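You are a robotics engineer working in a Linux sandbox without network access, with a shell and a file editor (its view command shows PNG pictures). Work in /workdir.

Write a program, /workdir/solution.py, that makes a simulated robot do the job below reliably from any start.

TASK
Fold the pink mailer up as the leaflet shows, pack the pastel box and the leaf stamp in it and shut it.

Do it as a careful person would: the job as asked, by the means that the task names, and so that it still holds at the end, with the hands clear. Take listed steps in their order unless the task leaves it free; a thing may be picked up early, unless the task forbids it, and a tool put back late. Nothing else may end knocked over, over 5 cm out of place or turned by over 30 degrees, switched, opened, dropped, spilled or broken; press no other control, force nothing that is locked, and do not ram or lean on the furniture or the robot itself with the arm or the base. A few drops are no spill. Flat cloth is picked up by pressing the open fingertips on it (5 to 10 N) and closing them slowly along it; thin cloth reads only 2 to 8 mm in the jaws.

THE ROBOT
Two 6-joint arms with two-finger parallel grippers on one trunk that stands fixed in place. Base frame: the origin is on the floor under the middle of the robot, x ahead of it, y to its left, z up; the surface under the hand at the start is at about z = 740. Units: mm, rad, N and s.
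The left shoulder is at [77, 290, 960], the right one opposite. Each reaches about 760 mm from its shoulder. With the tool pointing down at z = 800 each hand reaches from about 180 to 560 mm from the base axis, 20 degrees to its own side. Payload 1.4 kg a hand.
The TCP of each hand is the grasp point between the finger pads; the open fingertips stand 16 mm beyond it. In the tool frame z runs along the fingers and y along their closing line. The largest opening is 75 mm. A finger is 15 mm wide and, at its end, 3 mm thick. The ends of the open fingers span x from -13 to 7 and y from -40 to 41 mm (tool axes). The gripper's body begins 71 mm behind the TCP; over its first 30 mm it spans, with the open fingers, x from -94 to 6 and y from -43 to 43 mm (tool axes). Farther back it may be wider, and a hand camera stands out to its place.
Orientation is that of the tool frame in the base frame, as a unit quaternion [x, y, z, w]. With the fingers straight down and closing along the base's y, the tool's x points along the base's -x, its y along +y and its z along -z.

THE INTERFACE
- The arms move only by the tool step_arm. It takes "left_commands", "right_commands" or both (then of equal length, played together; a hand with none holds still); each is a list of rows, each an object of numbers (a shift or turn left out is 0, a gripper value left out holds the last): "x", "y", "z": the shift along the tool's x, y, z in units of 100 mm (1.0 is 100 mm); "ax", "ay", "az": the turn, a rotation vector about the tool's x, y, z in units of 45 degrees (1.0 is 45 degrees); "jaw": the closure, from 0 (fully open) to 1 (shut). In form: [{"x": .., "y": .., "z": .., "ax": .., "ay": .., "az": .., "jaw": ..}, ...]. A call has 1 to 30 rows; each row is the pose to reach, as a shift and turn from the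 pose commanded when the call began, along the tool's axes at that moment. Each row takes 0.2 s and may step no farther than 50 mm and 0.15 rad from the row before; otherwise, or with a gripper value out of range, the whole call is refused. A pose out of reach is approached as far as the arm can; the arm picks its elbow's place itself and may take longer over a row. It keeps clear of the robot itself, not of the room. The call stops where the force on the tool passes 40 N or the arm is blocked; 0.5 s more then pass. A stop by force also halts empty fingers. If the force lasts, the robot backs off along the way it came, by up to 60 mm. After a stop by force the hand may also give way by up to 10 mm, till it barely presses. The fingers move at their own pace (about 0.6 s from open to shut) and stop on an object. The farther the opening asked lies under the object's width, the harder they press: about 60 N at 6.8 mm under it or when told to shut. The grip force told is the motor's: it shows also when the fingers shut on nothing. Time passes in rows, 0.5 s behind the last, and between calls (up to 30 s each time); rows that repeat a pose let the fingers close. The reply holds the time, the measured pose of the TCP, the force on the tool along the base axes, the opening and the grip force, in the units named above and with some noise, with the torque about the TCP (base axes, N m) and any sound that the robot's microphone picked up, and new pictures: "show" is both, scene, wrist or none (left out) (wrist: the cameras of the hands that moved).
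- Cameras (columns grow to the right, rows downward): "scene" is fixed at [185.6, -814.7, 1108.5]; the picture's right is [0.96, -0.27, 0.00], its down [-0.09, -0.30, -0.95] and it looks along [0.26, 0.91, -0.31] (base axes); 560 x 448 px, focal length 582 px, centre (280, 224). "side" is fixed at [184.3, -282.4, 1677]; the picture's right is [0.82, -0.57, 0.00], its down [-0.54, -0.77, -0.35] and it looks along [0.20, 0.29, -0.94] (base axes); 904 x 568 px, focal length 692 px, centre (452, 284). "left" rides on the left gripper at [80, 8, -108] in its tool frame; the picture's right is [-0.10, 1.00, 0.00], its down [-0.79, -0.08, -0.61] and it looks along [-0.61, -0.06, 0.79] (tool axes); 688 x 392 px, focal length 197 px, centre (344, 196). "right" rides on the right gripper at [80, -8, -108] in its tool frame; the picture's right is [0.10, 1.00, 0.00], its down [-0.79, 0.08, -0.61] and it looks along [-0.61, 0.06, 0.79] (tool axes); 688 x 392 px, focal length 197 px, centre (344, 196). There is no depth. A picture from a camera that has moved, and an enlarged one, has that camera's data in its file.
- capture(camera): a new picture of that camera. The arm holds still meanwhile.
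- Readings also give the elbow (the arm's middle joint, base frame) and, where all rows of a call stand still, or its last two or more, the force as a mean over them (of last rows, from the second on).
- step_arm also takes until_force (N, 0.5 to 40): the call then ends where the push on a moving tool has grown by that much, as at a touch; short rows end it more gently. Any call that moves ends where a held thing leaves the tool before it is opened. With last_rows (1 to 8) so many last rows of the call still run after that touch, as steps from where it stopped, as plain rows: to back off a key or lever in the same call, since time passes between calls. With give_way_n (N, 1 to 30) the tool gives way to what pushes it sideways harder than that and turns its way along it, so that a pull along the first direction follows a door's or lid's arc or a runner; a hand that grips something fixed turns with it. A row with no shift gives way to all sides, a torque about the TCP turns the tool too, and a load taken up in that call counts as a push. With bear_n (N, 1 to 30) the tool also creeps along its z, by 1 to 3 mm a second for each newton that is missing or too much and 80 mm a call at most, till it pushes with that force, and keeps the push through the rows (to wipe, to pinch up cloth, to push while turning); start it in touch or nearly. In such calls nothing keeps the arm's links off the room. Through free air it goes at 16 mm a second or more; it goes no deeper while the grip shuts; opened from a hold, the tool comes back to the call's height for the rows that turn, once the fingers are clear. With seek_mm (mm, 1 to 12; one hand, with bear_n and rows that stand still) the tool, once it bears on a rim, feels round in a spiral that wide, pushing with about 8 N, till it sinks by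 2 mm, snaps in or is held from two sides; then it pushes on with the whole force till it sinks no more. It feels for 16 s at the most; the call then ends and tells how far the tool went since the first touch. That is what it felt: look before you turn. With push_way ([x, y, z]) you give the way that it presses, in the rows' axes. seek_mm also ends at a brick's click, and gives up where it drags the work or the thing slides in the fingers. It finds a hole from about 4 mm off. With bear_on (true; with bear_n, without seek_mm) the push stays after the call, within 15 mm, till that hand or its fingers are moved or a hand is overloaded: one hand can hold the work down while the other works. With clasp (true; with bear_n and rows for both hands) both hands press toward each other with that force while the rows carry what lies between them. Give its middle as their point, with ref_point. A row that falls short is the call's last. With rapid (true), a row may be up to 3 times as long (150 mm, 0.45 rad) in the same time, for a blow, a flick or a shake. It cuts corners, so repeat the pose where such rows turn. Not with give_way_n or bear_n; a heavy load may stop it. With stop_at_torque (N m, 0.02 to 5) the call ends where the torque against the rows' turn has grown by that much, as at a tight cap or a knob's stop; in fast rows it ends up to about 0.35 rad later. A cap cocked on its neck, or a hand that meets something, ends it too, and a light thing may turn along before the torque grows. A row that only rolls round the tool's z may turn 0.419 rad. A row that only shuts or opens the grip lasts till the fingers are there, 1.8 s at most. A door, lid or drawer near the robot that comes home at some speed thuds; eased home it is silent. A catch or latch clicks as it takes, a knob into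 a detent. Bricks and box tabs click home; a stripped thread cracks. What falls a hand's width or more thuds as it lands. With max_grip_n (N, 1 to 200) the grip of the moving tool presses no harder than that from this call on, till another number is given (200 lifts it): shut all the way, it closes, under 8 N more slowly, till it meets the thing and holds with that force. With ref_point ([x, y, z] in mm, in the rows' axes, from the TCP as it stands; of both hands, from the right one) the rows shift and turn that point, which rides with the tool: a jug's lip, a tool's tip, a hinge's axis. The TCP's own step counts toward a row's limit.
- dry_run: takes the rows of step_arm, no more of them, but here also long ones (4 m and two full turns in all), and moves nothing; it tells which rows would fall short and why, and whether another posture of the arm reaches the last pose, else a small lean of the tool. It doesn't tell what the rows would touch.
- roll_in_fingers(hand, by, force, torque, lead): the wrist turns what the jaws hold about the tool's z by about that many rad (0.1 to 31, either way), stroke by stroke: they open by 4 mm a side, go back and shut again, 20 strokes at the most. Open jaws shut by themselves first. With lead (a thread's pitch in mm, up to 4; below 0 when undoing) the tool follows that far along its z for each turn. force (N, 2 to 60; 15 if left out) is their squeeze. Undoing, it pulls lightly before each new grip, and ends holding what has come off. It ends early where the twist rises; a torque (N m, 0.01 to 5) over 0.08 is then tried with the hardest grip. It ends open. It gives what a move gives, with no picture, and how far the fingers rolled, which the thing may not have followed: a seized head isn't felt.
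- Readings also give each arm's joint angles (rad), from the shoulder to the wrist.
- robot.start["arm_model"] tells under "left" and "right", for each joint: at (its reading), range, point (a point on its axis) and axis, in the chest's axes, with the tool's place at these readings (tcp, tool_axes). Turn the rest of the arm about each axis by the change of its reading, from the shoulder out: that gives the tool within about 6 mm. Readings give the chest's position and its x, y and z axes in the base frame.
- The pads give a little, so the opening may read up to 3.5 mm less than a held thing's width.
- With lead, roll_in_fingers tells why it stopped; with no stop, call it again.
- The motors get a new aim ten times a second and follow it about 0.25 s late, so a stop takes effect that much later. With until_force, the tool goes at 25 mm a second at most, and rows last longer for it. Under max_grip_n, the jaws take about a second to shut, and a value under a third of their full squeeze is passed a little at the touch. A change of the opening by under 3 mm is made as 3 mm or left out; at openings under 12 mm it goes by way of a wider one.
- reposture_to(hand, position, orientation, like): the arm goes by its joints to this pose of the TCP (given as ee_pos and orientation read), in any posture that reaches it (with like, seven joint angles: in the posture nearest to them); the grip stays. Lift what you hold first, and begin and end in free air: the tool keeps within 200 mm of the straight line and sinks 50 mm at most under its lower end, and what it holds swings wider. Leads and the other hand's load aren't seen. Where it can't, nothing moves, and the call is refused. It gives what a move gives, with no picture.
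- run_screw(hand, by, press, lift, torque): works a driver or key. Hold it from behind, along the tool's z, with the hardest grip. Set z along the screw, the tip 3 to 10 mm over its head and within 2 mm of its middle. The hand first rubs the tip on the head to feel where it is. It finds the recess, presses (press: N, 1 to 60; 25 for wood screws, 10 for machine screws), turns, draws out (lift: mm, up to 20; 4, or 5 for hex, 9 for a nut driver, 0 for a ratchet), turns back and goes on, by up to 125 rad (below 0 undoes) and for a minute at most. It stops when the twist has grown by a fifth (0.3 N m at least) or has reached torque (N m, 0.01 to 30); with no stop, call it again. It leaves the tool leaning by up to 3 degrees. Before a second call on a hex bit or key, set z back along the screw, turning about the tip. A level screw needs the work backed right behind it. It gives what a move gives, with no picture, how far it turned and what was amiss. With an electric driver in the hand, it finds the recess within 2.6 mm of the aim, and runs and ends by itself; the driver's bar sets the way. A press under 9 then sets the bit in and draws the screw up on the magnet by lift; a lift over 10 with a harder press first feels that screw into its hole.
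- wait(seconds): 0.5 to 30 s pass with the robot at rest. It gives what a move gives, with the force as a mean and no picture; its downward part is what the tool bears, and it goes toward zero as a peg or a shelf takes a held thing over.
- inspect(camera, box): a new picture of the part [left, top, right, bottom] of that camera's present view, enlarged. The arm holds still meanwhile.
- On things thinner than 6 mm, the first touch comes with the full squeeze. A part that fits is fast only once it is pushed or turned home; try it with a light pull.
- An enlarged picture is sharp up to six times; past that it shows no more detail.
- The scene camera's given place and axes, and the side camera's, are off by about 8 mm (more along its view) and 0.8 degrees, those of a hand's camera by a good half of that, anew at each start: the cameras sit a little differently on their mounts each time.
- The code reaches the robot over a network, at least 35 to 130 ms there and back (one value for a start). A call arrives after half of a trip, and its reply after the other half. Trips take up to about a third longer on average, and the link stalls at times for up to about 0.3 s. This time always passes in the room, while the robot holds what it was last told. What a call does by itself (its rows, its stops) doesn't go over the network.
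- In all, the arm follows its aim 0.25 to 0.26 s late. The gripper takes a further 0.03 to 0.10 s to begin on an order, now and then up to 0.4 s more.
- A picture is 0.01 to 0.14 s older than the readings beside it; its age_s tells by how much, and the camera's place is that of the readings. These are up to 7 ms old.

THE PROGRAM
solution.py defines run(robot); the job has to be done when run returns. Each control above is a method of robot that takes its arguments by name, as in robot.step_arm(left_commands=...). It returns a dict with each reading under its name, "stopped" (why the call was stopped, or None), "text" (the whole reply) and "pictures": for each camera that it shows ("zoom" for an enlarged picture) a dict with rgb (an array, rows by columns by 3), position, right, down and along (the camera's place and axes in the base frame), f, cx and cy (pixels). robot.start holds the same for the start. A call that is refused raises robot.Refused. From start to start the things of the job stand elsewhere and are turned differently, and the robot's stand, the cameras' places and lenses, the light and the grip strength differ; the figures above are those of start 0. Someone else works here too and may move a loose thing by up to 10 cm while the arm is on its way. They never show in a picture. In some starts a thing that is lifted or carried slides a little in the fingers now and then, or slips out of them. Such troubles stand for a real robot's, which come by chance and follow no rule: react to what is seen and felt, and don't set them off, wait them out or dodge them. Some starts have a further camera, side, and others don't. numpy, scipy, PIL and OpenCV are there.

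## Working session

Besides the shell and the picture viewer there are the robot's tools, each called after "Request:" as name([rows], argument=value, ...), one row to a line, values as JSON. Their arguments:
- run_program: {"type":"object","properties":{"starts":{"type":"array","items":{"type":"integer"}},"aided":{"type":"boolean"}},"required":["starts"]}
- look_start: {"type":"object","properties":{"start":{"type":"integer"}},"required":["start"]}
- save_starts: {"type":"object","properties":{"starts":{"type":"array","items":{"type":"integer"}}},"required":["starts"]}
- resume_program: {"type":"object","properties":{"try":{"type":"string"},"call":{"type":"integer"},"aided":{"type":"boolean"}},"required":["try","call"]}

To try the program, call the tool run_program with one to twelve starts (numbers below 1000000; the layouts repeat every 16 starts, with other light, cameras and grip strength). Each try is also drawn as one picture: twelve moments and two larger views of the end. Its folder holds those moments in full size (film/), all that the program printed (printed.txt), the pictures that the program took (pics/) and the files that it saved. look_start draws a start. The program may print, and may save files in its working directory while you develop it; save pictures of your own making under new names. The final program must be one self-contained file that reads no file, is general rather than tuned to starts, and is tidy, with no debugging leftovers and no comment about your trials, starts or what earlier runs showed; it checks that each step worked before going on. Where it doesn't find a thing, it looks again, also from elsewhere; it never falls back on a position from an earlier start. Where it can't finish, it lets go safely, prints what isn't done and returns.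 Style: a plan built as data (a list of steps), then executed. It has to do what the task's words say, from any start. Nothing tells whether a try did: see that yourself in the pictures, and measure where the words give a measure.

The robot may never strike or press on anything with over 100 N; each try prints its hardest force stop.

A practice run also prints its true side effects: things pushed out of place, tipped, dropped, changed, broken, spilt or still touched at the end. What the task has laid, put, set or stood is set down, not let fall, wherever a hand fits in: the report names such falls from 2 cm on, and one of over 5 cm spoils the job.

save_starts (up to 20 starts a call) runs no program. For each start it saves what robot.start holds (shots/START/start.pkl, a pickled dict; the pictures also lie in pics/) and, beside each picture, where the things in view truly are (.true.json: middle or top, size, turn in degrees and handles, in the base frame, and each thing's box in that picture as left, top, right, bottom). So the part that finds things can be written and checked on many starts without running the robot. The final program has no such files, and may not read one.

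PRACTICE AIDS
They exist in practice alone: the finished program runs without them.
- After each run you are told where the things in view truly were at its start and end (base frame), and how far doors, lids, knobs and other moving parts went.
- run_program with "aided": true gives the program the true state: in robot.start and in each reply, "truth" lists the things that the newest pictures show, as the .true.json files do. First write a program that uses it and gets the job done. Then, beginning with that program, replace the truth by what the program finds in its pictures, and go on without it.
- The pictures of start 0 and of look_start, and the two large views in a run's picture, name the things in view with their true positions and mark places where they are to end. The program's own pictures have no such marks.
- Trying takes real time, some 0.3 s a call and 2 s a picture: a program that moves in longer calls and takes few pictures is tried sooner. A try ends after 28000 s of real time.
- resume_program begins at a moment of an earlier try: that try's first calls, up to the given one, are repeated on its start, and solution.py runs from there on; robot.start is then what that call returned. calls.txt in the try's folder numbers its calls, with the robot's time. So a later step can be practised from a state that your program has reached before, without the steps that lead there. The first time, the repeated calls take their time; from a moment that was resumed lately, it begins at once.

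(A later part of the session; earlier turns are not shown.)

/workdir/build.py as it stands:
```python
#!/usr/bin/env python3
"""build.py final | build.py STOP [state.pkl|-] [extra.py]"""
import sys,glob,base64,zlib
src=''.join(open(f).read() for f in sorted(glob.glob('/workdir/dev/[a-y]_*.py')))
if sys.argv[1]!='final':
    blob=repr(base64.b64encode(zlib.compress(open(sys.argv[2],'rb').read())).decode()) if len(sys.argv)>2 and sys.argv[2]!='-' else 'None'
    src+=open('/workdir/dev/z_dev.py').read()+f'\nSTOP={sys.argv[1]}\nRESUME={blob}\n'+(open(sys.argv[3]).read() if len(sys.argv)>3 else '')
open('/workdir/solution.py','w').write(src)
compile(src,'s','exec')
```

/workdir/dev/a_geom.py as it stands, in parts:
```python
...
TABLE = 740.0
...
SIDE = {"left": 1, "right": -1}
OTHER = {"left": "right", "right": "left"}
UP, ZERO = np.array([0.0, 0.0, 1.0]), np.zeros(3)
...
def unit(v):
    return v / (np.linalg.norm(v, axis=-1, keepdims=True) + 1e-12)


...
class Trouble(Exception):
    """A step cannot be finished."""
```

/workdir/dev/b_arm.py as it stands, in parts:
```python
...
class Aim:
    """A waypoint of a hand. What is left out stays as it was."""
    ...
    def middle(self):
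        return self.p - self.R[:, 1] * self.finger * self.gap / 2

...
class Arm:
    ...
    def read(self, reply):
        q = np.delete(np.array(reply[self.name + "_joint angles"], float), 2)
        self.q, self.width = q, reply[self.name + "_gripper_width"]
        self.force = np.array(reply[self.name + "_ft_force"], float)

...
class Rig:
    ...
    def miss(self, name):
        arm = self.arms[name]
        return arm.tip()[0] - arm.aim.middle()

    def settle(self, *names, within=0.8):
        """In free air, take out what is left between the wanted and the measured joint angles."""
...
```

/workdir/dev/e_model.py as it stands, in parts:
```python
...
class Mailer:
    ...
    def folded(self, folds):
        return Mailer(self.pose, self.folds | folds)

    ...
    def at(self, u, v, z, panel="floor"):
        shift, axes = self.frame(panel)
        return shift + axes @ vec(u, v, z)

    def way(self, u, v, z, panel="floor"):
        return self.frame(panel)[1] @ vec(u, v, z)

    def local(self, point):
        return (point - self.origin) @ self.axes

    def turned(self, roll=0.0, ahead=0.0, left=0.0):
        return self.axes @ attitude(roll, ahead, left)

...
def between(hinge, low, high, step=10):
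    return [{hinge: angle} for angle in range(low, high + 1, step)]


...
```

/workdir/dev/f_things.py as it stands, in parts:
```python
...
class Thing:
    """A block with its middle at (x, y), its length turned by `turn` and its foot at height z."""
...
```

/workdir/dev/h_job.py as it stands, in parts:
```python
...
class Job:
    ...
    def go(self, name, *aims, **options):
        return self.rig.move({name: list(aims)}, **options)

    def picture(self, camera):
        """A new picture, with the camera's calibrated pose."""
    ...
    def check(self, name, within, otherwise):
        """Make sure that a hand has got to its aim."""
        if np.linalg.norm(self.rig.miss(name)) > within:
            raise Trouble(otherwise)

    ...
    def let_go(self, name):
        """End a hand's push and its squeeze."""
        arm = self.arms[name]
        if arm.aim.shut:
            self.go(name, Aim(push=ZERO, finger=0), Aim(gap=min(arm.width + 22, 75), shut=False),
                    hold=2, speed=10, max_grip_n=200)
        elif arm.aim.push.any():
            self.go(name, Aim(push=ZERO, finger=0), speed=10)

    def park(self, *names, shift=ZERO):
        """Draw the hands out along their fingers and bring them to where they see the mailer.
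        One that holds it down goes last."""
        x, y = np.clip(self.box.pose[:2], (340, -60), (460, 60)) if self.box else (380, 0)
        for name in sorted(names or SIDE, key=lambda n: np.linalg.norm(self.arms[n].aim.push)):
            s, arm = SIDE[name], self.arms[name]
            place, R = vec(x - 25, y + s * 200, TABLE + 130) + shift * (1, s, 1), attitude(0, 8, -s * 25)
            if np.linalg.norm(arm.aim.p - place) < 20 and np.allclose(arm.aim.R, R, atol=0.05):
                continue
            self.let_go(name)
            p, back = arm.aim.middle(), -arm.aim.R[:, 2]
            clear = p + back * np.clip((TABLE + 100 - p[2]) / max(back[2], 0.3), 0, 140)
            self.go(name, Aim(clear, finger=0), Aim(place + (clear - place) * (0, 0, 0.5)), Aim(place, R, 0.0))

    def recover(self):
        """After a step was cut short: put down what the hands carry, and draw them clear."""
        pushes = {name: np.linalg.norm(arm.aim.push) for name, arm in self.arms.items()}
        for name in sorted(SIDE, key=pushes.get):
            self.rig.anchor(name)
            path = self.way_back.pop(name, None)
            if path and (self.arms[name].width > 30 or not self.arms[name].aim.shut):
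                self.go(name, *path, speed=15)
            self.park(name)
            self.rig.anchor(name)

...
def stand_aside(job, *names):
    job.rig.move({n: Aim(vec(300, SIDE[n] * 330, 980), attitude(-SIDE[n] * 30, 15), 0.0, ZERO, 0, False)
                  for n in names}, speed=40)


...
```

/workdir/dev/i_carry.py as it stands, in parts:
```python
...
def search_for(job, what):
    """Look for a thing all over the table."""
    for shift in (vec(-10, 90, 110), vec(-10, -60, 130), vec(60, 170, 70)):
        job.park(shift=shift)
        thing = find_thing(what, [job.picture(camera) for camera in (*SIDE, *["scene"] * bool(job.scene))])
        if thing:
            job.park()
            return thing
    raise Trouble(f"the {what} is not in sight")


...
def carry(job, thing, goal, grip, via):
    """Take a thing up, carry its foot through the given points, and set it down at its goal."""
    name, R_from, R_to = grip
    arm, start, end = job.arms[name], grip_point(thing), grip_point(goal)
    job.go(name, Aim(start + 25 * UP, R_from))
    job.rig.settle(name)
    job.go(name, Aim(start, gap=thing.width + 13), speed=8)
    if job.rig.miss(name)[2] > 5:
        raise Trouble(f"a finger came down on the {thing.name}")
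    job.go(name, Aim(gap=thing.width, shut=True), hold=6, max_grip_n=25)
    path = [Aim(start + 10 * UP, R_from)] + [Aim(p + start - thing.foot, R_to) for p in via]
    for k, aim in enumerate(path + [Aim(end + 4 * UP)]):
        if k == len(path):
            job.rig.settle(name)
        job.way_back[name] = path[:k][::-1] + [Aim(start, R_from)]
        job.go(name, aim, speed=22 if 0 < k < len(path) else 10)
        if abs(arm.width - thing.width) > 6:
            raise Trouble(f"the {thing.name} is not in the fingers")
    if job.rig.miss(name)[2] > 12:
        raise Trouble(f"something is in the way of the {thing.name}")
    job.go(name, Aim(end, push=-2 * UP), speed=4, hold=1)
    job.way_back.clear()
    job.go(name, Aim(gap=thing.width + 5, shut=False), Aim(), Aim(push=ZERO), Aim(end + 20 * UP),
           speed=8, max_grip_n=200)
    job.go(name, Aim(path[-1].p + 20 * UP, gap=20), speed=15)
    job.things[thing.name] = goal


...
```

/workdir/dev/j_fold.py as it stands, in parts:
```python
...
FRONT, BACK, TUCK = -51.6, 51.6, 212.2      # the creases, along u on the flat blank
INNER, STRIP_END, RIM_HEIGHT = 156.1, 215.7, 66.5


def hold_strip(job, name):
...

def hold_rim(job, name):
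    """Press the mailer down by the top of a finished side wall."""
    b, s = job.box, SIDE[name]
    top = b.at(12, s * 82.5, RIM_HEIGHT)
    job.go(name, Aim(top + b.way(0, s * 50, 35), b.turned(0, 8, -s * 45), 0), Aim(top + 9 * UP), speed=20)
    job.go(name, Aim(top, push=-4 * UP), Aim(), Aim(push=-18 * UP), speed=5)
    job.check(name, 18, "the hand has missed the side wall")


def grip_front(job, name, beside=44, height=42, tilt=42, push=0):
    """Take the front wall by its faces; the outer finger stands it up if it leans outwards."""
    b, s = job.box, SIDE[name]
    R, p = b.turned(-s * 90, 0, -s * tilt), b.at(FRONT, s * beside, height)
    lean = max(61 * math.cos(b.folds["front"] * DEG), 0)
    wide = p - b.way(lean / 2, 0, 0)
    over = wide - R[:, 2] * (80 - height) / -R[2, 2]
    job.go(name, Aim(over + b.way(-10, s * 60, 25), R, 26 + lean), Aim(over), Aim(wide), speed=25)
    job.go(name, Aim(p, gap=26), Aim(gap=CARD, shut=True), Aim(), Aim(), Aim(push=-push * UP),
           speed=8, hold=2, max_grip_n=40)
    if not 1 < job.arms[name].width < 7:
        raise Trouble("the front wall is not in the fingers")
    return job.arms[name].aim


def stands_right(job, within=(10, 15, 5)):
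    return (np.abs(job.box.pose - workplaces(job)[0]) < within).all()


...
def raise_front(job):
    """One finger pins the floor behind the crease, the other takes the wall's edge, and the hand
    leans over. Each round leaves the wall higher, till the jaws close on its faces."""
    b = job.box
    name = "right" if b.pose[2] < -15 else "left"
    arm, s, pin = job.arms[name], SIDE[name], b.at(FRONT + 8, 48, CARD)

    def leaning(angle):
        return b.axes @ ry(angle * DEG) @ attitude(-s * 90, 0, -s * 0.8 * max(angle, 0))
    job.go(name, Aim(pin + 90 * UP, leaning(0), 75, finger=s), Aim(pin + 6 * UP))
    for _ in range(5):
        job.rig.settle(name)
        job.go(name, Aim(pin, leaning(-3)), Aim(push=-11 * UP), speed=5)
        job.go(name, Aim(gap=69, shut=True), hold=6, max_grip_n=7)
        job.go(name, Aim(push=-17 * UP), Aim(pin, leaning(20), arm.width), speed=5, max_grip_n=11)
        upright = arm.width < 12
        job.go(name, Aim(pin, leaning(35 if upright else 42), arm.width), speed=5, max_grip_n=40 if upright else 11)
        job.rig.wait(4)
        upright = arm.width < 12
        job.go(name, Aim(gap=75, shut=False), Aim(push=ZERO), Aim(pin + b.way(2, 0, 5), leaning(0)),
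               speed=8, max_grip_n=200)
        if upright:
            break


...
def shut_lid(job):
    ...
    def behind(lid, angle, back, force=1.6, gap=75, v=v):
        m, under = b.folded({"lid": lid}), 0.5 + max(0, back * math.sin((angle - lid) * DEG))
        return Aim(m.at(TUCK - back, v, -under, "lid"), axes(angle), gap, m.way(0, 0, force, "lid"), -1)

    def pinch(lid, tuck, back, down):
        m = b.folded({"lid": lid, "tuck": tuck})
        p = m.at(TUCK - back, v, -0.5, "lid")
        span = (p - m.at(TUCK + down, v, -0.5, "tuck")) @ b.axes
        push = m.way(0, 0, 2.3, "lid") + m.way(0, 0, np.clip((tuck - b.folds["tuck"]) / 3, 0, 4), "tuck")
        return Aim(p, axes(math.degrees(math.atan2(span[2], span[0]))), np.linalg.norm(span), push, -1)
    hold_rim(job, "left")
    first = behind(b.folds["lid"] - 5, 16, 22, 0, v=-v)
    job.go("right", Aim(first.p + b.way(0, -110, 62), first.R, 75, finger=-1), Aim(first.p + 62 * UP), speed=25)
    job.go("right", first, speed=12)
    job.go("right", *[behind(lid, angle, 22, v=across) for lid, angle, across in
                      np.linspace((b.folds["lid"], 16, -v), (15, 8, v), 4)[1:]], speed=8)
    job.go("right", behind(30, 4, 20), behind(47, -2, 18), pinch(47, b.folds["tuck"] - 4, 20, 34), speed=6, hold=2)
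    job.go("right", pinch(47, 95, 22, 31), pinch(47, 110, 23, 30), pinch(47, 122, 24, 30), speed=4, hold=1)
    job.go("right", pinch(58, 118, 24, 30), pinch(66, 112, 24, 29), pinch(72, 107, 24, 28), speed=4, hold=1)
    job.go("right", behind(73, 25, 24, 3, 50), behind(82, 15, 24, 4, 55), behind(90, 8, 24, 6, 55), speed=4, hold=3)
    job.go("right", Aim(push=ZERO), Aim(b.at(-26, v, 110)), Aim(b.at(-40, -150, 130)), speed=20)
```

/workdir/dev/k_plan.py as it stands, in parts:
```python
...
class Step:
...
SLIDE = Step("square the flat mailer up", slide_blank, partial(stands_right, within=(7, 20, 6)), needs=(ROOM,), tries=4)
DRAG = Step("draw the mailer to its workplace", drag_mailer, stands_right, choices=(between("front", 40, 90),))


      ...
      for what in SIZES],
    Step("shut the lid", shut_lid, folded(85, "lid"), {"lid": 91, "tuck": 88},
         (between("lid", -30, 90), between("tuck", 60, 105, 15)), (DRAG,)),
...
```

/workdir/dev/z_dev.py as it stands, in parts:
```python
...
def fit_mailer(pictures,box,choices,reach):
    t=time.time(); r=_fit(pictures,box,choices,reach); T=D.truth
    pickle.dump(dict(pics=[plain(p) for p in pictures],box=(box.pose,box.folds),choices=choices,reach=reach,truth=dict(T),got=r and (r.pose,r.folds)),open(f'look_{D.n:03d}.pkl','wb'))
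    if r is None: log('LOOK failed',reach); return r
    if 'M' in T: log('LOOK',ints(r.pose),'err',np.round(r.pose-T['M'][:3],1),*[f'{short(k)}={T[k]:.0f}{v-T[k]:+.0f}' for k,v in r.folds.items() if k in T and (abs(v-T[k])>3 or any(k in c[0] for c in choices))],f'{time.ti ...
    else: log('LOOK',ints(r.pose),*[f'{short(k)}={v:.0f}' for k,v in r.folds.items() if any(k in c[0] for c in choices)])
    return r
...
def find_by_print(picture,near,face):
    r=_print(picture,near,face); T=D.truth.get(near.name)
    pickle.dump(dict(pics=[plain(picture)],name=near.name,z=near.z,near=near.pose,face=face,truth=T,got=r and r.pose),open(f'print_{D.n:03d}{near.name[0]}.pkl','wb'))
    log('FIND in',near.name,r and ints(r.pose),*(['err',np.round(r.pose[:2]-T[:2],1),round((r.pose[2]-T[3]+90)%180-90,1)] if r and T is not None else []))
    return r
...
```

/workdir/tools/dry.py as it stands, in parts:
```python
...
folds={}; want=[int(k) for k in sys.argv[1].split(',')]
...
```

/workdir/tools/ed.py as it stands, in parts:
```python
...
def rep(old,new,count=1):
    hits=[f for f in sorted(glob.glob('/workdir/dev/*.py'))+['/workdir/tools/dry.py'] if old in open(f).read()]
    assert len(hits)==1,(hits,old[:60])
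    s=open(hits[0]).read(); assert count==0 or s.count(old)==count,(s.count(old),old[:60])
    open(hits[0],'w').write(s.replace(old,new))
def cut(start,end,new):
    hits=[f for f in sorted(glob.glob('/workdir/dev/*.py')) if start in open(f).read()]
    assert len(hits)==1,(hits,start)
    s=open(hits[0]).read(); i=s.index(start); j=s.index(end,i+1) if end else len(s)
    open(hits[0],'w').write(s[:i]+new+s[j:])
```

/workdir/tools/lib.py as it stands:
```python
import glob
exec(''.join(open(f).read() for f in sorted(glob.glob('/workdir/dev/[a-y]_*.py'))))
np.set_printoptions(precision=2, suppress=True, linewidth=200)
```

```bash
cd /workdir; cat tools/pp.py tools/lk.py; ls runs/077_start0/look_55* runs/077_start9/look_5*; python3 tools/pp.py runs/077_start0/look_559.pkl runs/077_start9/look_528.pkl; sed -n 1,175p dev/c_pic.py
```

```text
import pickle,sys,io,numpy as np
from PIL import Image
ims=[]
for f in sys.argv[1:]:
    d=pickle.load(open(f,'rb'))
    for p in d['pics']: ims.append(np.array(Image.open(io.BytesIO(p['png']))))
H=max(i.shape[0] for i in ims); W=max(i.shape[1] for i in ims); c=2 if len(ims)>1 else 1
out=np.zeros(((len(ims)+c-1)//c*H,c*W,3),np.uint8)
for k,i in enumerate(ims): out[k//c*H:k//c*H+i.shape[0],k%c*W:k%c*W+i.shape[1]]=i
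Image.fromarray(out).save('v/a.png')
"""lk.py show file | lk.py eval glob : re-run looks offline"""
import sys,pickle,io,time,glob
exec(open('/workdir/tools/lib.py').read())
from PIL import Image
def ints(x): return ','.join(f'{v:.0f}' for v in x).replace('-0','0')
def short(n): return {'front':'F','back':'B','lid':'L','tuck':'T'}.get(n) or n[0]+{'front ear':'fe','back ear':'be','outer wall':'o','wall top':'t','inner wall':'i','wing':'w'}[n.split(' ',1)[1]]
def pics(d): return [Picture(dict(p,rgb=np.array(Image.open(io.BytesIO(p['png'])))),p['cast'],p['camera']) for p in d['pics']]
def draw(P,bodies,half=190,out=560,centre=None):
    c=centre if centre is not None else bodies[0][0].at(0,0,50); x,y=P.project(c); q=half*P.f/np.linalg.norm(c-P.p)
    if P.camera!='scene': q*=1.05
    k=out/(2*q); A=np.array([[k,0,-k*(x-q)],[0,k,-k*(y-q*0.8)]]); im=cv2.warpAffine(P.rgb,A,(out,int(out*0.8)),flags=cv2.INTER_CUBIC)
    for b,col in bodies:
        if col is None: continue
        for shift,axes,o,h in b.slabs():
            xy=P.project(shift+o@axes[:,:2].T+h/2*axes[:,2])@A[:,:2].T+A[:,2]
            cv2.polylines(im,[np.int32(np.clip(xy,-3000,3000)*8)],True,col,1,cv2.LINE_AA,3)
    return im
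def report(d,r):
    T=d['truth']
    if r is None: return 'FAILED'
    if 'M' not in T: return ' '.join(f'{short(k)}={v:.0f}' for k,v in r.folds.items() if any(k in c[0] for c in d['choices']))
    return ' '.join([str(np.round(r.pose-T['M'][:3],1))]+[f'{short(k)}={T[k]:.0f}{v-T[k]:+.0f}' for k,v in r.folds.items() if k in T and abs(v-T[k])>2.5])
def one(f):
    d=pickle.load(open(f,'rb')); t=time.time(); r=fit_mailer(pics(d),Mailer(*d['box']),d['choices'],d['reach'])
    return f"{f[5:-4].replace('_start','s').replace('/look','')} {report(d,r)} {time.time()-t:.0f}s"
if __name__=='__main__':
    if sys.argv[1]=='show':
        rows=[]
        for f in sys.argv[3:]:
            d=pickle.load(open(f,'rb')); PP=pics(d); r=fit_mailer(PP,Mailer(*d['box']),d['choices'],d['reach']); print(report(d,r))
            b=r or Mailer(*d['box']); row=[]
            for mode in sys.argv[2]:
                row=[draw(P,[(b,(0,0,255) if mode=='o' else None)],out=520) for P in PP]
                rows.append(np.hstack(row+[row[0]*0]*(3-len(row))))
        Image.fromarray(np.vstack(rows)).save('/workdir/v/a.png')
    else:
        from multiprocessing import Pool
        F=sorted(f for g in sys.argv[2:] for f in glob.glob(g))
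        with Pool(2) as p: print('\n'.join(p.map(one,F,1)))
runs/077_start0/look_556.pkl
runs/077_start0/look_559.pkl
runs/077_start9/look_504.pkl
runs/077_start9/look_520.pkl
runs/077_start9/look_528.pkl
runs/077_start9/look_536.pkl
runs/077_start9/look_544.pkl
runs/077_start9/look_560.pkl
runs/077_start9/look_563.pkl
# ----------------------------------------------------------------------------------------------
# Pictures
# ----------------------------------------------------------------------------------------------
PINK, GREEN = vec(0.35, 0.0), vec(-0.13, -0.21)     # log(R/G), log(B/G) in neutral light


def sample(image, xy):
    return cv2.remap(image, xy[..., 0].astype(np.float32), xy[..., 1].astype(np.float32),
                     cv2.INTER_LINEAR, borderMode=cv2.BORDER_CONSTANT, borderValue=0)


def chroma(rgb):
    logs = np.log(rgb + 4)
    return logs[..., [0, 2]] - logs[..., 1:2]


def colour_cast(rgb):
    """The shift of chroma that best explains a picture as pink card on the green top."""
    smooth = cv2.GaussianBlur(rgb.astype(np.float32), (0, 0), 1.2)
    ab = chroma(smooth)[(smooth.max(-1) > 50) & (smooth.max(-1) < 245)]
    counts = np.histogram2d(ab[:, 0], ab[:, 1], 200, [[-1, 1], [-1, 1]])[0].astype(np.float32)
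    counts = cv2.GaussianBlur(counts, (0, 0), 1.5)
    shifts = np.stack(np.meshgrid(np.arange(-0.2, 0.3, 0.005), np.arange(-0.2, 0.2, 0.005)), -1)
    score = np.prod([sample(counts, (shifts + c)[..., ::-1] * 100 + 99.5) + 1
                     for c in (PINK, GREEN)], axis=0)
    return shifts.reshape(-1, 2)[score.argmax()]


class Picture:
    """A picture with its camera's pose, masks of what is pink card and green top, and a map of the
    thin pale lines that are the card's cut edges."""

    def __init__(self, data, cast, camera):
        self.camera, self.rgb, self.joints = camera, data["rgb"], None
        self.p = np.array(data["position"], float)
        U, _, V = np.linalg.svd(np.array([data["right"], data["down"], data["along"]], float).T)
        self.R, self.f, self.c = U @ V, data["f"], vec(data["cx"], data["cy"]) - 0.5
        self.smooth = cv2.GaussianBlur(self.rgb.astype(np.float32), (0, 0), 0.7)
        self.smooth *= np.exp(-vec(cast[0], 0, cast[1])).astype(np.float32)
        self.ab, self.light = chroma(self.smooth), self.smooth.max(-1)
        a, b = self.ab[..., 0], self.ab[..., 1]
        self.pink = (a > 0.2) & (a < 0.8) & (np.abs(b) < 0.14) & (self.light > 35)
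        self.green = (a < -0.02) & (a > -0.3) & (b < -0.09) & (b > -0.35) & (self.light > 20)
        self.ground = self.pink | self.green
        self.near_card = cv2.dilate(self.pink.astype(np.float32), np.ones((7, 7))) * (self.light > 45)
        dip = cv2.morphologyEx(np.hypot(a, b), cv2.MORPH_BLACKHAT, np.ones((5, 5)))
        self.pale = cv2.GaussianBlur(np.clip(dip / 0.12 - 0.3, 0, 1.5) * self.near_card, (0, 0), 1.0)

    def project(self, X, p=None, R=None):
        Y = (X - (self.p if p is None else p)) @ (self.R if R is None else R)
        return self.c + self.f * Y[..., :2] / np.maximum(Y[..., 2:], 1)

    def on_plane(self, xy, z):
        rays = np.concatenate([(xy - self.c) / self.f, np.ones(xy.shape[:-1] + (1,))], -1) @ self.R.T
        return self.p + rays * ((z - self.p[2]) / rays[..., 2:])

    def from_above(self, image, corner, size, step, z):
        """`image` laid on the plane at height z: rows go along x and columns along y."""
        x, y = np.meshgrid(corner[0] + step * np.arange(size[0]),
                           corner[1] + step * np.arange(size[1]), indexing="ij")
        X = np.stack([x, y, np.full_like(x, z, float)], -1)
        xy = np.where(((X - self.p) @ self.R[:, 2] > 5)[..., None], self.project(X), -9)
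        return sample(image.astype(np.float32), np.clip(xy, -9, 3000))

    def rims(self, xy, normal, reach, card=True):
        """Along each normal, the offset (px) of the nearest step from pink card out to the green
        top, or else from anything else out to either of them."""
        t = np.arange(-reach - 3, reach + 3.01, 0.5)
        line = np.clip(xy[:, None] + normal[:, None] * t[None, :, None], -9, 3000)
        if card:
            inner, outer, level = self.pink, self.green, self.smooth[..., 0] - 1.05 * self.smooth[..., 1]
        else:
            inner, outer = ~self.ground, self.ground
            level = cv2.GaussianBlur(inner.astype(np.float32), (0, 0), 1.0)
        inner, outer, level = (sample(m.astype(np.float32), line) for m in (inner, outer, level))
        slope, t = level[:, 5:-7] - level[:, 7:-5], t[6:-6]
        score = slope * ((inner[:, :-12] > 0.5) & (outer[:, 12:] > 0.5)) * (1 - 0.5 * np.abs(t) / (reach + 1))
        return peak(score, slope, t)

    def cuts(self, xy, normal, reach):
        """Along each normal, the offset (px) of the nearest cut edge."""
        t = np.arange(-reach, reach + 0.01, 0.5)
        pale = sample(self.pale, np.clip(xy[:, None] + normal[:, None] * t[None, :, None], -9, 3000))
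        return peak((pale - 0.25) * (1 - 0.5 * np.abs(t) / (reach + 1)), pale, t)

    def cover(self, body, scale=1):
        """The mask of what a body covers in this picture, `scale` times as fine."""
        mask = np.zeros(np.multiply(self.light.shape, scale), np.uint8)
        for shift, axes, outline, height in body.slabs():
            low, high = (np.int32(8 * scale * np.clip(self.project(
                shift + outline @ axes[:, :2].T + z * axes[:, 2]), -3000, 3000)) for z in (0, height))
            for face in [low, high, *np.stack([low, np.roll(low, 1, 0), np.roll(high, 1, 0), high], 1)]:
                cv2.fillPoly(mask, [face], 1, shift=3)
        return mask


def peak(score, curve, t):
    """Per row: where (in t) the score is highest, refined on the curve, and whether it is > 0."""
    i, k = np.arange(len(score)), score.argmax(1)
    before, after = curve[i, np.maximum(k - 1, 0)], curve[i, np.minimum(k + 1, len(t) - 1)]
    bend = np.minimum(before - 2 * curve[i, k] + after, -1e-6)
    return t[k] + (t[1] - t[0]) * np.clip(0.5 * (before - after) / bend, -1, 1), score[i, k] > 0


def along_edges(outline, step=4.0, spare=1.5):
    """Points along a closed outline, with the direction of their edge."""
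    points, ways = [], []
    for a, b in zip(outline, np.roll(outline, -1, 0)):
        length = np.linalg.norm(b - a)
        if length > 2 * spare + 1:
            n = max(1, int(length / step))
            for t in (np.arange(n) + 0.5) / n:
                points.append(a + (b - a) * (spare + t * (length - 2 * spare)) / length)
                ways.append((b - a) / length)
    return np.array(points), np.array(ways)


def fit_outline(pictures, make, start, spread, card=True, reaches=(10, 6, 4, 3, 3)):
    """The numbers x for which the body make(x) has the outline seen in the pictures, starting
    from `start`, which is good to about `spread`. Also gives how many outline points agree."""
    x, agree = np.array(start, float), 0
    for reach in reaches:
        body = make(x)
        X, way = body.edges()
        matches = []
        for picture in pictures:
            xy = picture.project(X)
            normal = unit(picture.project(X + way) - xy) @ [[0, -1], [1, 0]]
            mask = picture.cover(body, 3)
            free = [(sample(mask, 3 * np.clip(xy[:, None] + k * normal[:, None] * vec(0.8, 2, 3.5)[:, None],
                                              -9, 3000)) == 0).all(1) for k in (1, -1)]
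            normal[free[1]] *= -1
            rims = np.flatnonzero(free[0] ^ free[1])
            kinds = ([(rims[rims >= CUT_COUNT], picture.rims), (body.cuts_seen(picture.p), picture.cuts)] if card
                     else [(rims, partial(picture.rims, card=False))])
            for index, search in kinds:
                index = index[(X[index] - picture.p) @ picture.R[:, 2] > 30]
                if len(index):
                    offset, seen = search(xy[index], normal[index], reach)
                    index, offset = index[seen], offset[seen]
                    matches.append((picture, index, normal[index], (xy[index] * normal[index]).sum(1) + offset))
        if sum(len(match[1]) for match in matches) < 12:
            return x, 0

        def gaps(x):
            X = make(x).edges()[0]
            return np.concatenate([(p.project(X[i]) * n).sum(1) - found for p, i, n, found in matches])

        r = gaps(x)
        J = np.array([gaps(x + 0.05 * e) - r for e in np.eye(len(x))]).T / 0.05
        prior, change = np.diag(4 / np.square(spread)), np.zeros(len(x))
        for _ in range(5):
            weight = 1 / (1 + ((r + J @ change) / max(0.8, reach / 4)) ** 2)
            change = -np.linalg.solve(J.T @ (J * weight[:, None]) + prior,
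                                      J.T @ (weight * r) + prior @ (x - start))
        x, agree = x + change, int((np.abs(r + J @ change) < 1.5).sum())
    return x, agree


def best_match(votes, step, outline, turns, ring):
    """Score, map cell and turn at which an outline has the most votes in it and the fewest in a
    ring round it."""
    half = int((np.linalg.norm(outline, axis=1).max() + ring) / step) + 1
    best = (-1.0, (0, 0), 0.0)
    for turn in turns:
        shape = np.zeros((2 * half + 1,) * 2, np.float32)
        corners = outline @ rz(turn * DEG)[:2, :2].T / step + half
        cv2.fillPoly(shape, [np.int32(np.round(corners[:, ::-1]))], 1)
        wider = cv2.dilate(shape, np.ones((2 * round(ring / step) + 1,) * 2))
        score = cv2.filter2D(votes, -1, 2 * shape - wider, borderType=cv2.BORDER_CONSTANT) / wider.sum()
        if score.max() > best[0]:
            best = score.max(), np.unravel_index(score.argmax(), score.shape), turn
    return best
```

View /workdir/v/a.png

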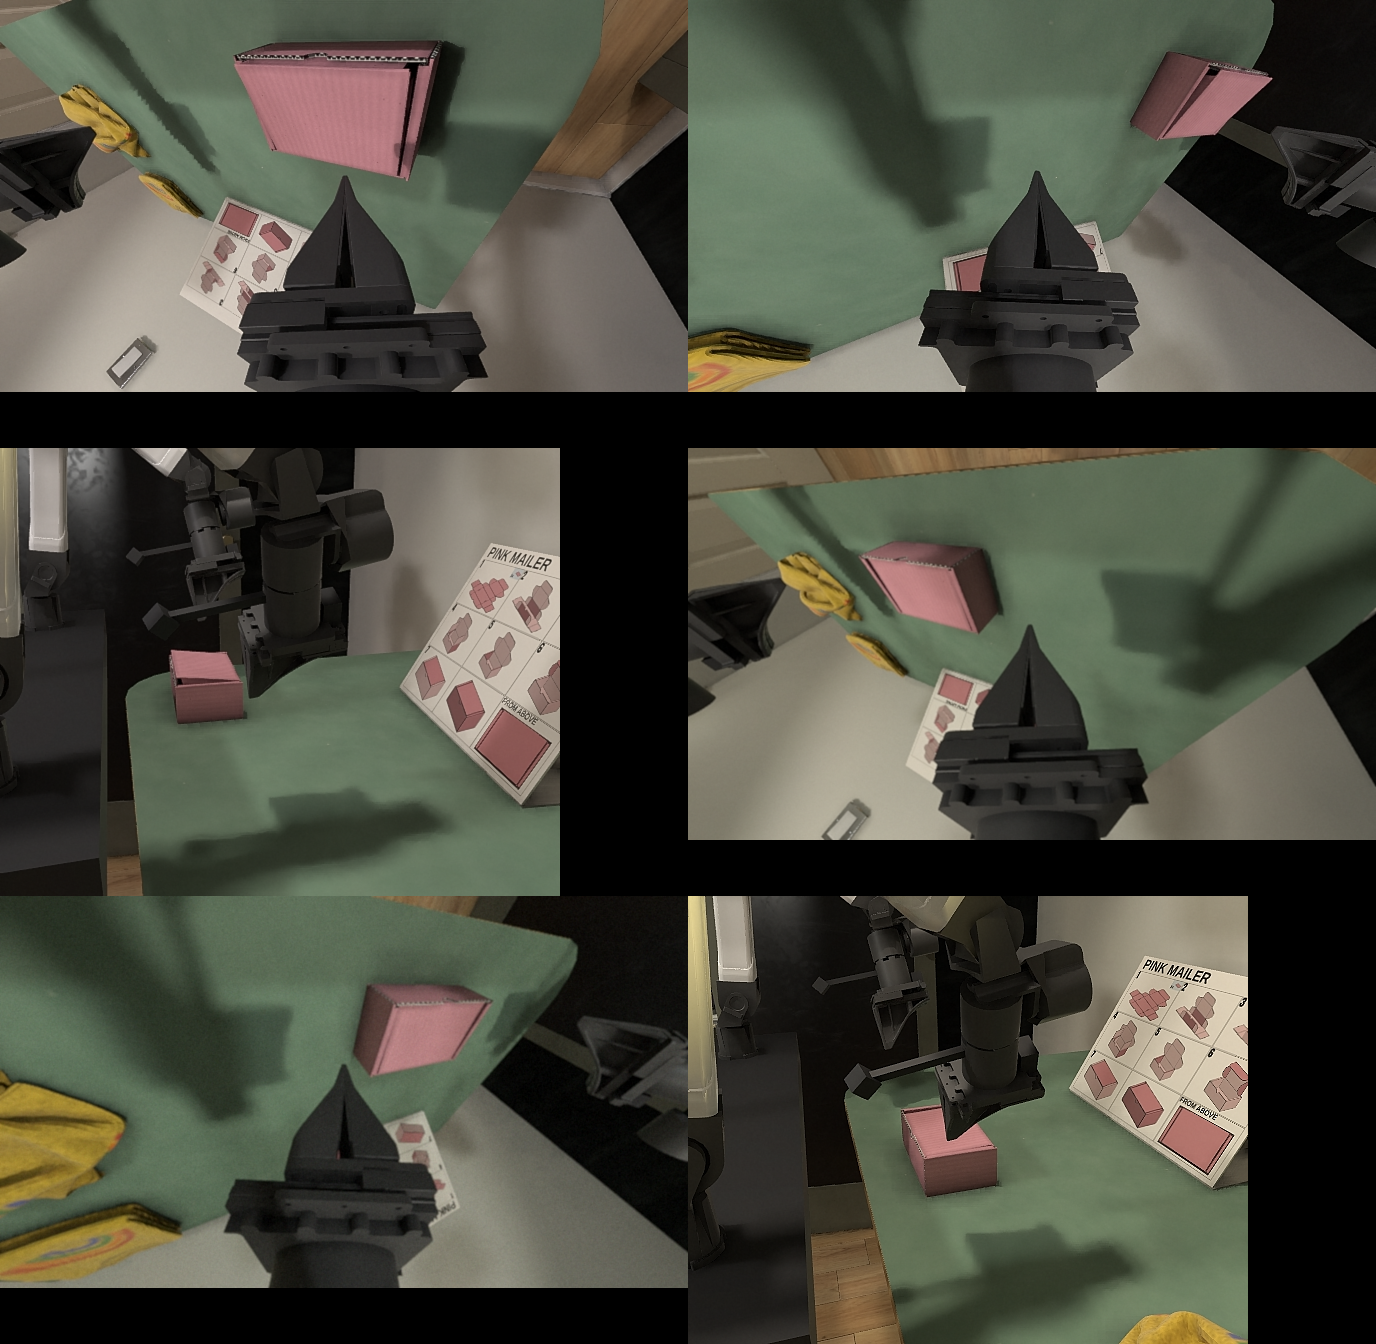

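```bash
cd /workdir; cat tools/ed.py; cat tools/dry.py | head -70; cat /tmp/pk2.py | head -40
```

```text
import glob
def rep(old,new,count=1):
    hits=[f for f in sorted(glob.glob('/workdir/dev/*.py'))+['/workdir/tools/dry.py'] if old in open(f).read()]
    assert len(hits)==1,(hits,old[:60])
    s=open(hits[0]).read(); assert count==0 or s.count(old)==count,(s.count(old),old[:60])
    open(hits[0],'w').write(s.replace(old,new))
def cut(start,end,new):
    hits=[f for f in sorted(glob.glob('/workdir/dev/*.py')) if start in open(f).read()]
    assert len(hits)==1,(hits,start)
    s=open(hits[0]).read(); i=s.index(start); j=s.index(end,i+1) if end else len(s)
    open(hits[0],'w').write(s[:i]+new+s[j:])
"""dry.py steps(comma) : kinematic check of plan steps over mailer poses; prints the worst clearances per op line"""
import os,sys,glob,types,numpy as np
sys.path.append('/workdir/tools'); from shape import *
from scipy.spatial import cKDTree
src=''.join(open(f).read() for f in sorted(glob.glob('/workdir/dev/[a-y]_*.py')))
M=types.ModuleType('sol'); sys.modules['sol']=M; exec(src,M.__dict__)
class Mock:
    Refused=KeyError
    def reply(s,**k):
        r=dict(stopped=None,text='')
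        for n,a in s.job.arms.items():
            r[n+'_joint angles']=np.insert(a.wanted+a.way*M.PLAY,2,0); r[n+'_gripper_width']=a.aim.gap; r[n+'_ft_force']=-a.aim.push
        return r
    step_arm=reposture_to=wait=reply
def make(pose,folds):
    m=Mock(); job=M.Job.__new__(M.Job); m.job=job; g=job.rig=M.Rig.__new__(M.Rig); g.robot=m; g.clicks=0
    job.arms=g.arms={n:M.Arm(n) for n in M.SIDE}; job.box=M.Mailer(pose,folds); job.latched=set(); job.way_back={}; job.things={}
    for n,a in job.arms.items():
        a.errors[6]=float(os.environ.get('DX',0)); s=a.side; a.aim=M.Aim(M.vec(max(pose[0],340)-25,pose[1]+s*200,870),M.attitude(0,8,-s*25),0.,M.ZERO,0,False); a.wanted=a.joints_for(a.aim.p,a.aim.R); a.sent=a.lead()[:2]
    g.take(m.reply()); return job
REC={n:[] for n in M.SIDE}; cmd=M.Arm.command; mv=M.Rig.move; W={}; EASE=[]
FR=[]
def reading(a,q):
    p,R=M.forward(a.side,a.wanted); J=[]
    for e in np.eye(6):
        p2,R2=M.forward(a.side,a.wanted+1e-4*e); J.append(np.r_[(p2-p)/1000,M.rotvec(R2@R.T)]/1e-4)
    return np.linalg.solve(np.array(J),M.STIFFNESS*(q-a.wanted-a.way*M.PLAY))[:3]
DG=[]
def command(a,aim):
    q=a.joints_for(aim.middle(),aim.R); DG.append((M.deck_gaps(a.side,*M.forward(a.side,q+M.strain(a.side,q,aim.point(),aim.push)),aim.gap).min(),a.name[0]))
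    r=cmd(a,aim); q=M.inverse(a.side,*r[:2]); FR.append((np.linalg.norm(reading(a,q)),a.name[0])); e=a.eased(aim); EASE.append((np.linalg.norm(M.rotvec(e.R@aim.R.T))/M.DEG,a.name[0]+str(a.margins(aim.middle(),aim.R).argmin()))); REC[a.name].append((e,a.wanted,a.wanted+M.strain(a.side,a.wanted,M.TCP_TO_TIP+M.vec(0,aim.finger*aim.gap/2,0),aim.push))); return r
M.Arm.command=command
def geo(n,aim,q):
    H=hand_points(aim.gap); return H,aim.middle()+H@aim.R.T,*arm_balls(M,M.SIDE[n],q)
def move(g,paths,*a,**k):
    f=sys._getframe(1)
    if f.f_code.co_name=='go': f=f.f_back
    tag=f'{CUR[0]} {f.f_code.co_name}:{f.f_lineno-f.f_code.co_firstlineno}'; w=W.setdefault(tag,{})
    def low(key,v,info=''):
        if v<w.get(key,(1e9,))[0]: w[key]=(v,info,tuple(CUR[1]))
    for n in REC: REC[n].clear()
    EASE.clear()
    try: r=mv(g,paths,*a,**k)
    except M.Trouble as e: low('room',-1,'fail'); raise
    low('deck',*min(DG)); DG.clear()
    low('force',-max(FR)[0],max(FR)[1]); FR.clear()
    N=max(map(len,REC.values())); low('ease',-max(EASE)[0],max(EASE)[1]); EASE.clear()
    for i in sorted(set(range(0,N,2))|{N-1}):
        G={}
        for n in REC:
            aim,q,qs=REC[n][i] if REC[n] else (g.arms[n].aim,g.arms[n].wanted,0); G[n]=H,P,C,R=geo(n,aim,q)
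            if REC[n]:
                low('beam',min(beam(P).min(),(beam(C)-R)[:3].min())); low('table',min(P[H[:,2]<-25,2].min()-740,(C[:,2]-R).min()-740))
                for key,x in (('room',q),('cmd',qs)):
                    mg=np.minimum(x-M.JOINT_LOW,M.JOINT_HIGH-x); mg[2]=min(mg[2],x[2]-.4); low(key,mg.min(),n[0]+str(mg.argmin()+1))
                far=CUR[1][0]+CUR[2]; low('leaf',((far+(P[:,2]-740)*0.5-P[:,0])*0.9).min())
                if f.f_code.co_name in ('park','hold_floor','hold_strip','grip_front','hold_rim','carry','pack','packed','hover_over','bend_strip','clasp_strip','roll_wall','seat_wall','square_walls','set_front') or tag.endswith(('shut_lid:19',)):
                    b=CUR[3] if f.f_code.co_name=='park' else JOB[0].box; keep=('lid','tuck','left wing','right wing')+(('front','back') if f.f_code.co_name in ('hold_floor','roll_wall','seat_wall') else ()) if f.f_code.co_name!='park' else list(M.PANELS)
                    skip=[k for k in M.PANELS if k not in keep]
                    for p,(d,k) in panel_gap(M,b,P[H[:,2]<-10],skip).items(): low('card',d,n[0]+' '+p)
                    for p,(d,k) in panel_gap(M,b,C[:3],skip).items(): low('wristcard',d-50,n[0]+' '+p)
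        (_,P,C,R),(_,P2,C2,R2)=G.values(); t,t2=cKDTree(P),cKDTree(P2)
        low('hands',min(t.query(P2)[0].min(),(t.query(C2)[0]-R2).min(),(t2.query(C)[0]-R).min(),(np.linalg.norm(C[:,None]-C2,axis=-1)-R[:,None]-R2).min()))
    return r
M.Rig.move=move
LIM=dict(room=0.0,cmd=-0.03,beam=12,table=8,hands=15,leaf=12,card=1,wristcard=5,ease=-5,force=-33,deck=-99)
if os.environ.get('ONLY'): LIM={k:-999 for k in LIM}|eval('dict('+os.environ['ONLY']+')')
M.Job.glance=lambda job,n,states: states[-1]
M.Job.check=lambda *a: None
M.workplaces=lambda job: [job.box.pose+(10,0,0)]
import sys; sys.argv=['','99']
exec(open('/workdir/tools/dry.py').read().split("folds={}; want")[0])
folds={}
for st in M.PLAN[:14]: folds|=st.expected or {}
for what,pose in (('pastel box',(523,264,90)),('pastel box',(290,200,0)),('pastel box',(480,170,30)),('leaf stamp',(380,-361,0)),('leaf stamp',(280,-190,90)),('leaf stamp',(500,-230,140))):
  for bp in ((378,0,0),(388,15,-5),(368,-15,5)):
    job=make(bp,folds); JOB=[job]; CUR=(14,bp+pose,200,job.box); job.things={what:M.Thing(what,pose)}
    M.find_thing=lambda *a,**k: job.things[what]; M.top_view=lambda *a:0; M.find_by_print=lambda p,n,f:n; job.faces={}; job.picture=lambda n: None
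    try: M.pack(job,what); job.park(); assert M.packed(job,what); M.pack(job,what)
    except M.Trouble as e: print(pose,e)
for tag,w in W.items():
    bad=[f"{k}={v:.2f} {i}{p}" if k in('room','cmd') else f"{k}={v:.0f} {i}{p}" for k,(v,i,p) in w.items() if v<LIM[k]+(4 if k=='card' else 0)]
    if bad: print(tag,'; '.join(bad).replace(', ',','))
```

```bash
cd /workdir; cat > /tmp/e1.py <<'EOF'
exec(open('/workdir/tools/ed.py').read())
cut('def hold_rim(job, name):','def grip_front','''def hold_rim(job, name):
    """Press the mailer down with the back of a finger laid on a finished side wall."""
    b, s = job.box, SIDE[name]
    top = b.at(12, s * 82.5, RIM_HEIGHT + 2)
    job.go(name, Aim(top + b.way(0, s * 60, 30), b.turned(0, 0, -s * 70), 0), Aim(top + 9 * UP), speed=20)
    job.go(name, Aim(top, push=-4 * UP), Aim(), Aim(push=-15 * UP), speed=5)
    job.check(name, 18, "the hand has missed the side wall")


''')
rep('''            self.go(name, Aim(push=ZERO, finger=0), speed=10)
''','''            self.go(name, Aim(push=ZERO, finger=0), Aim(arm.aim.middle() - 8 * unit(arm.aim.push)), speed=10)
''')
rep('''    job.go(name, Aim(pin + 90 * UP, leaning(0), 75, finger=s), Aim(pin + 6 * UP))
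''','''    stand_aside(job, OTHER[name])
    job.go(name, Aim(pin + 90 * UP, leaning(0), 75, finger=s), Aim(pin + 6 * UP))
''')
rep('''        upright = arm.width < 12
        job.go(name, Aim(pin, leaning(35''','''        upright = arm.width < 22
        job.go(name, Aim(pin, leaning(35''')
rep('''        job.go(name, Aim(gap=75, shut=False), Aim(push=ZERO), Aim(pin + b.way(2, 0, 5), leaning(0)),
               speed=8, max_grip_n=200)
''','''        job.go(name, Aim(gap=min(arm.width + 30, 75), shut=False), Aim(gap=75, push=ZERO), Aim(), speed=8, max_grip_n=15)
        job.go(name, Aim(pin + b.way(2, 0, 5), leaning(0)), speed=8, max_grip_n=200)
''')
rep('''        if thing:
            job.park()
            return thing
''','''        if thing and (np.abs(job.box.local(thing.foot)[:2]) > (70, 105)).any():
            job.park()
            return thing
''')
rep('''    if job.rig.miss(name)[2] > 12:
''','''    if job.rig.miss(name)[2] > 12:
''')
rep('''            job.rig.settle(name)
        job.way_back[name] = path[:k][::-1] + [Aim(start, R_from)]
''','''            job.rig.settle(name)
            held = find_by_print(job.picture(name), Thing(thing.name, goal.pose, via[-1][2]), job.faces[thing.name])
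            if held and np.linalg.norm(held.foot - via[-1]) > 14:
                raise Trouble(f"the {thing.name} has slid in the fingers")
        job.way_back[name] = path[:k][::-1] + [Aim(start, R_from)]
''')
cut('''    hold_rim(job, "left")
    first = behind(''',None,'''    hold_rim(job, "left")
    lid = b.folds["lid"]
    first = behind(lid - 5, 16, 22, 0, v=-v) if lid < TUCKED else behind(lid - 8, 15, 24, 0, 55)
    job.go("right", Aim(first.p + b.way(0, -110, 62), first.R, first.gap, finger=-1), Aim(first.p + 62 * UP), speed=25)
    job.go("right", first, speed=12)
    if lid < TUCKED:
        job.go("right", *[behind(lid, angle, 22, v=across) for lid, angle, across in
                          np.linspace((lid, 16, -v), (15, 8, v), 4)[1:]], speed=8)
        job.go("right", behind(30, 4, 20), behind(47, -2, 18), pinch(47, b.folds["tuck"] - 4, 20, 34), speed=6, hold=2)
        job.go("right", pinch(47, 95, 22, 31), pinch(47, 110, 23, 30), pinch(47, 122, 24, 30), speed=4, hold=1)
        job.go("right", pinch(58, 118, 24, 30), pinch(66, 112, 24, 29), pinch(72, 107, 24, 28), speed=4, hold=1)
    job.go("right", behind(73, 25, 24, 3, 50), behind(82, 15, 24, 4, 55), behind(90, 8, 24, 6, 55), speed=4, hold=3)
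    job.go("right", Aim(push=ZERO), Aim(b.at(-26, v, 110)), Aim(b.at(-40, -150, 130)), speed=20)


def is_shut(job):
    """Seen from low at the sides, a lid that is ajar stands out against the table."""
    b, pictures = job.box, []
    if b.folds["lid"] < TUCKED:
        return False
    for name, s in SIDE.items():
        job.go(name, Aim(b.at(-25, s * 150, 70), b.turned(0, 0, -s * 62)))
        pictures.append(job.picture(name))
        job.park(name)
    job.box = fit_mailer(pictures, b, [[{"lid": lid, "tuck": 179 - lid} for lid in range(70, 92, 3)]], 10) or b
    return job.box.folds["lid"] > 86


''')
rep('''INNER, STRIP_END, RIM_HEIGHT = 156.1, 215.7, 66.5
''','''INNER, STRIP_END, RIM_HEIGHT = 156.1, 215.7, 66.5
TUCKED = 65         # the lid stays down this far only with its tuck flap behind the front wall
''')
rep('''DRAG = Step("draw the mailer to its workplace", drag_mailer, stands_right, choices=(between("front", 40, 90),))''',
'''DRAG = Step("draw the mailer to its workplace", drag_mailer,
            lambda job: stands_right(job) or job.box.folds["lid"] >= TUCKED, choices=(between("front", 40, 90),))''')
rep('''shut_lid, folded(85, "lid"), {''','''shut_lid, is_shut, {''')
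EOF
python3 /tmp/e1.py; python3 tools/dry.py 2 '(316,340,365)' '(-60,-30)' | cut -c1-200; python3 tools/dry.py 16 '(348,358,400)' '(0,0)' | cut -c1-250; python3 /tmp/pk2.py | cut -c1-250
```

```text
2 park:12 hands=-21 (365,-45,-35)
14 carry:6 ease=-6 l23(378,0,0,290,200,0); card=1 l lid(388,15,-5,523,264,90)
14 carry:9 ease=-6 l23(378,0,0,290,200,0); card=4 l lid(388,15,-5,523,264,90)
14 carry:25 card=4 l lid(388,15,-5,480,170,30)
14 pack:16 card=3 l tuck(378,0,0,380,-361,0)
```

```bash
cd /workdir; cat > /tmp/e1.py <<'EOF'
exec(open('/workdir/tools/ed.py').read())
rep('''    def park(self, *names, shift=ZERO):
        """Draw the hands out along their fingers and bring them to where they see the mailer.
        One that holds it down goes last."""
''','''    def in_turn(self, names):
        """The order in which hands move off: a working one, one that holds, one that stands aside."""
        return sorted(names, key=lambda n: (self.arms[n].aim.p[2] > TABLE + 230, np.linalg.norm(self.arms[n].aim.push)))

    def park(self, *names, shift=ZERO):
        """Draw the hands out along their fingers and bring them to where they see the mailer."""
''')
rep('''sorted(names or SIDE, key=lambda n: np.linalg.norm(self.arms[n].aim.push)):''','''self.in_turn(names or SIDE):''')
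rep('''        pushes = {name: np.linalg.norm(arm.aim.push) for name, arm in self.arms.items()}
        for name in sorted(SIDE, key=pushes.get):
''','''        for name in self.in_turn(SIDE):
''')
EOF
python3 /tmp/e1.py; python3 tools/dry.py 2 '(316,340,365)' '(-60,-30)' | cut -c1-200;  python3 tools/dry.py 3 '(343,)' '(0,0)' | cut -c1-200; ./build.py 16
```

```text
(no output)
```

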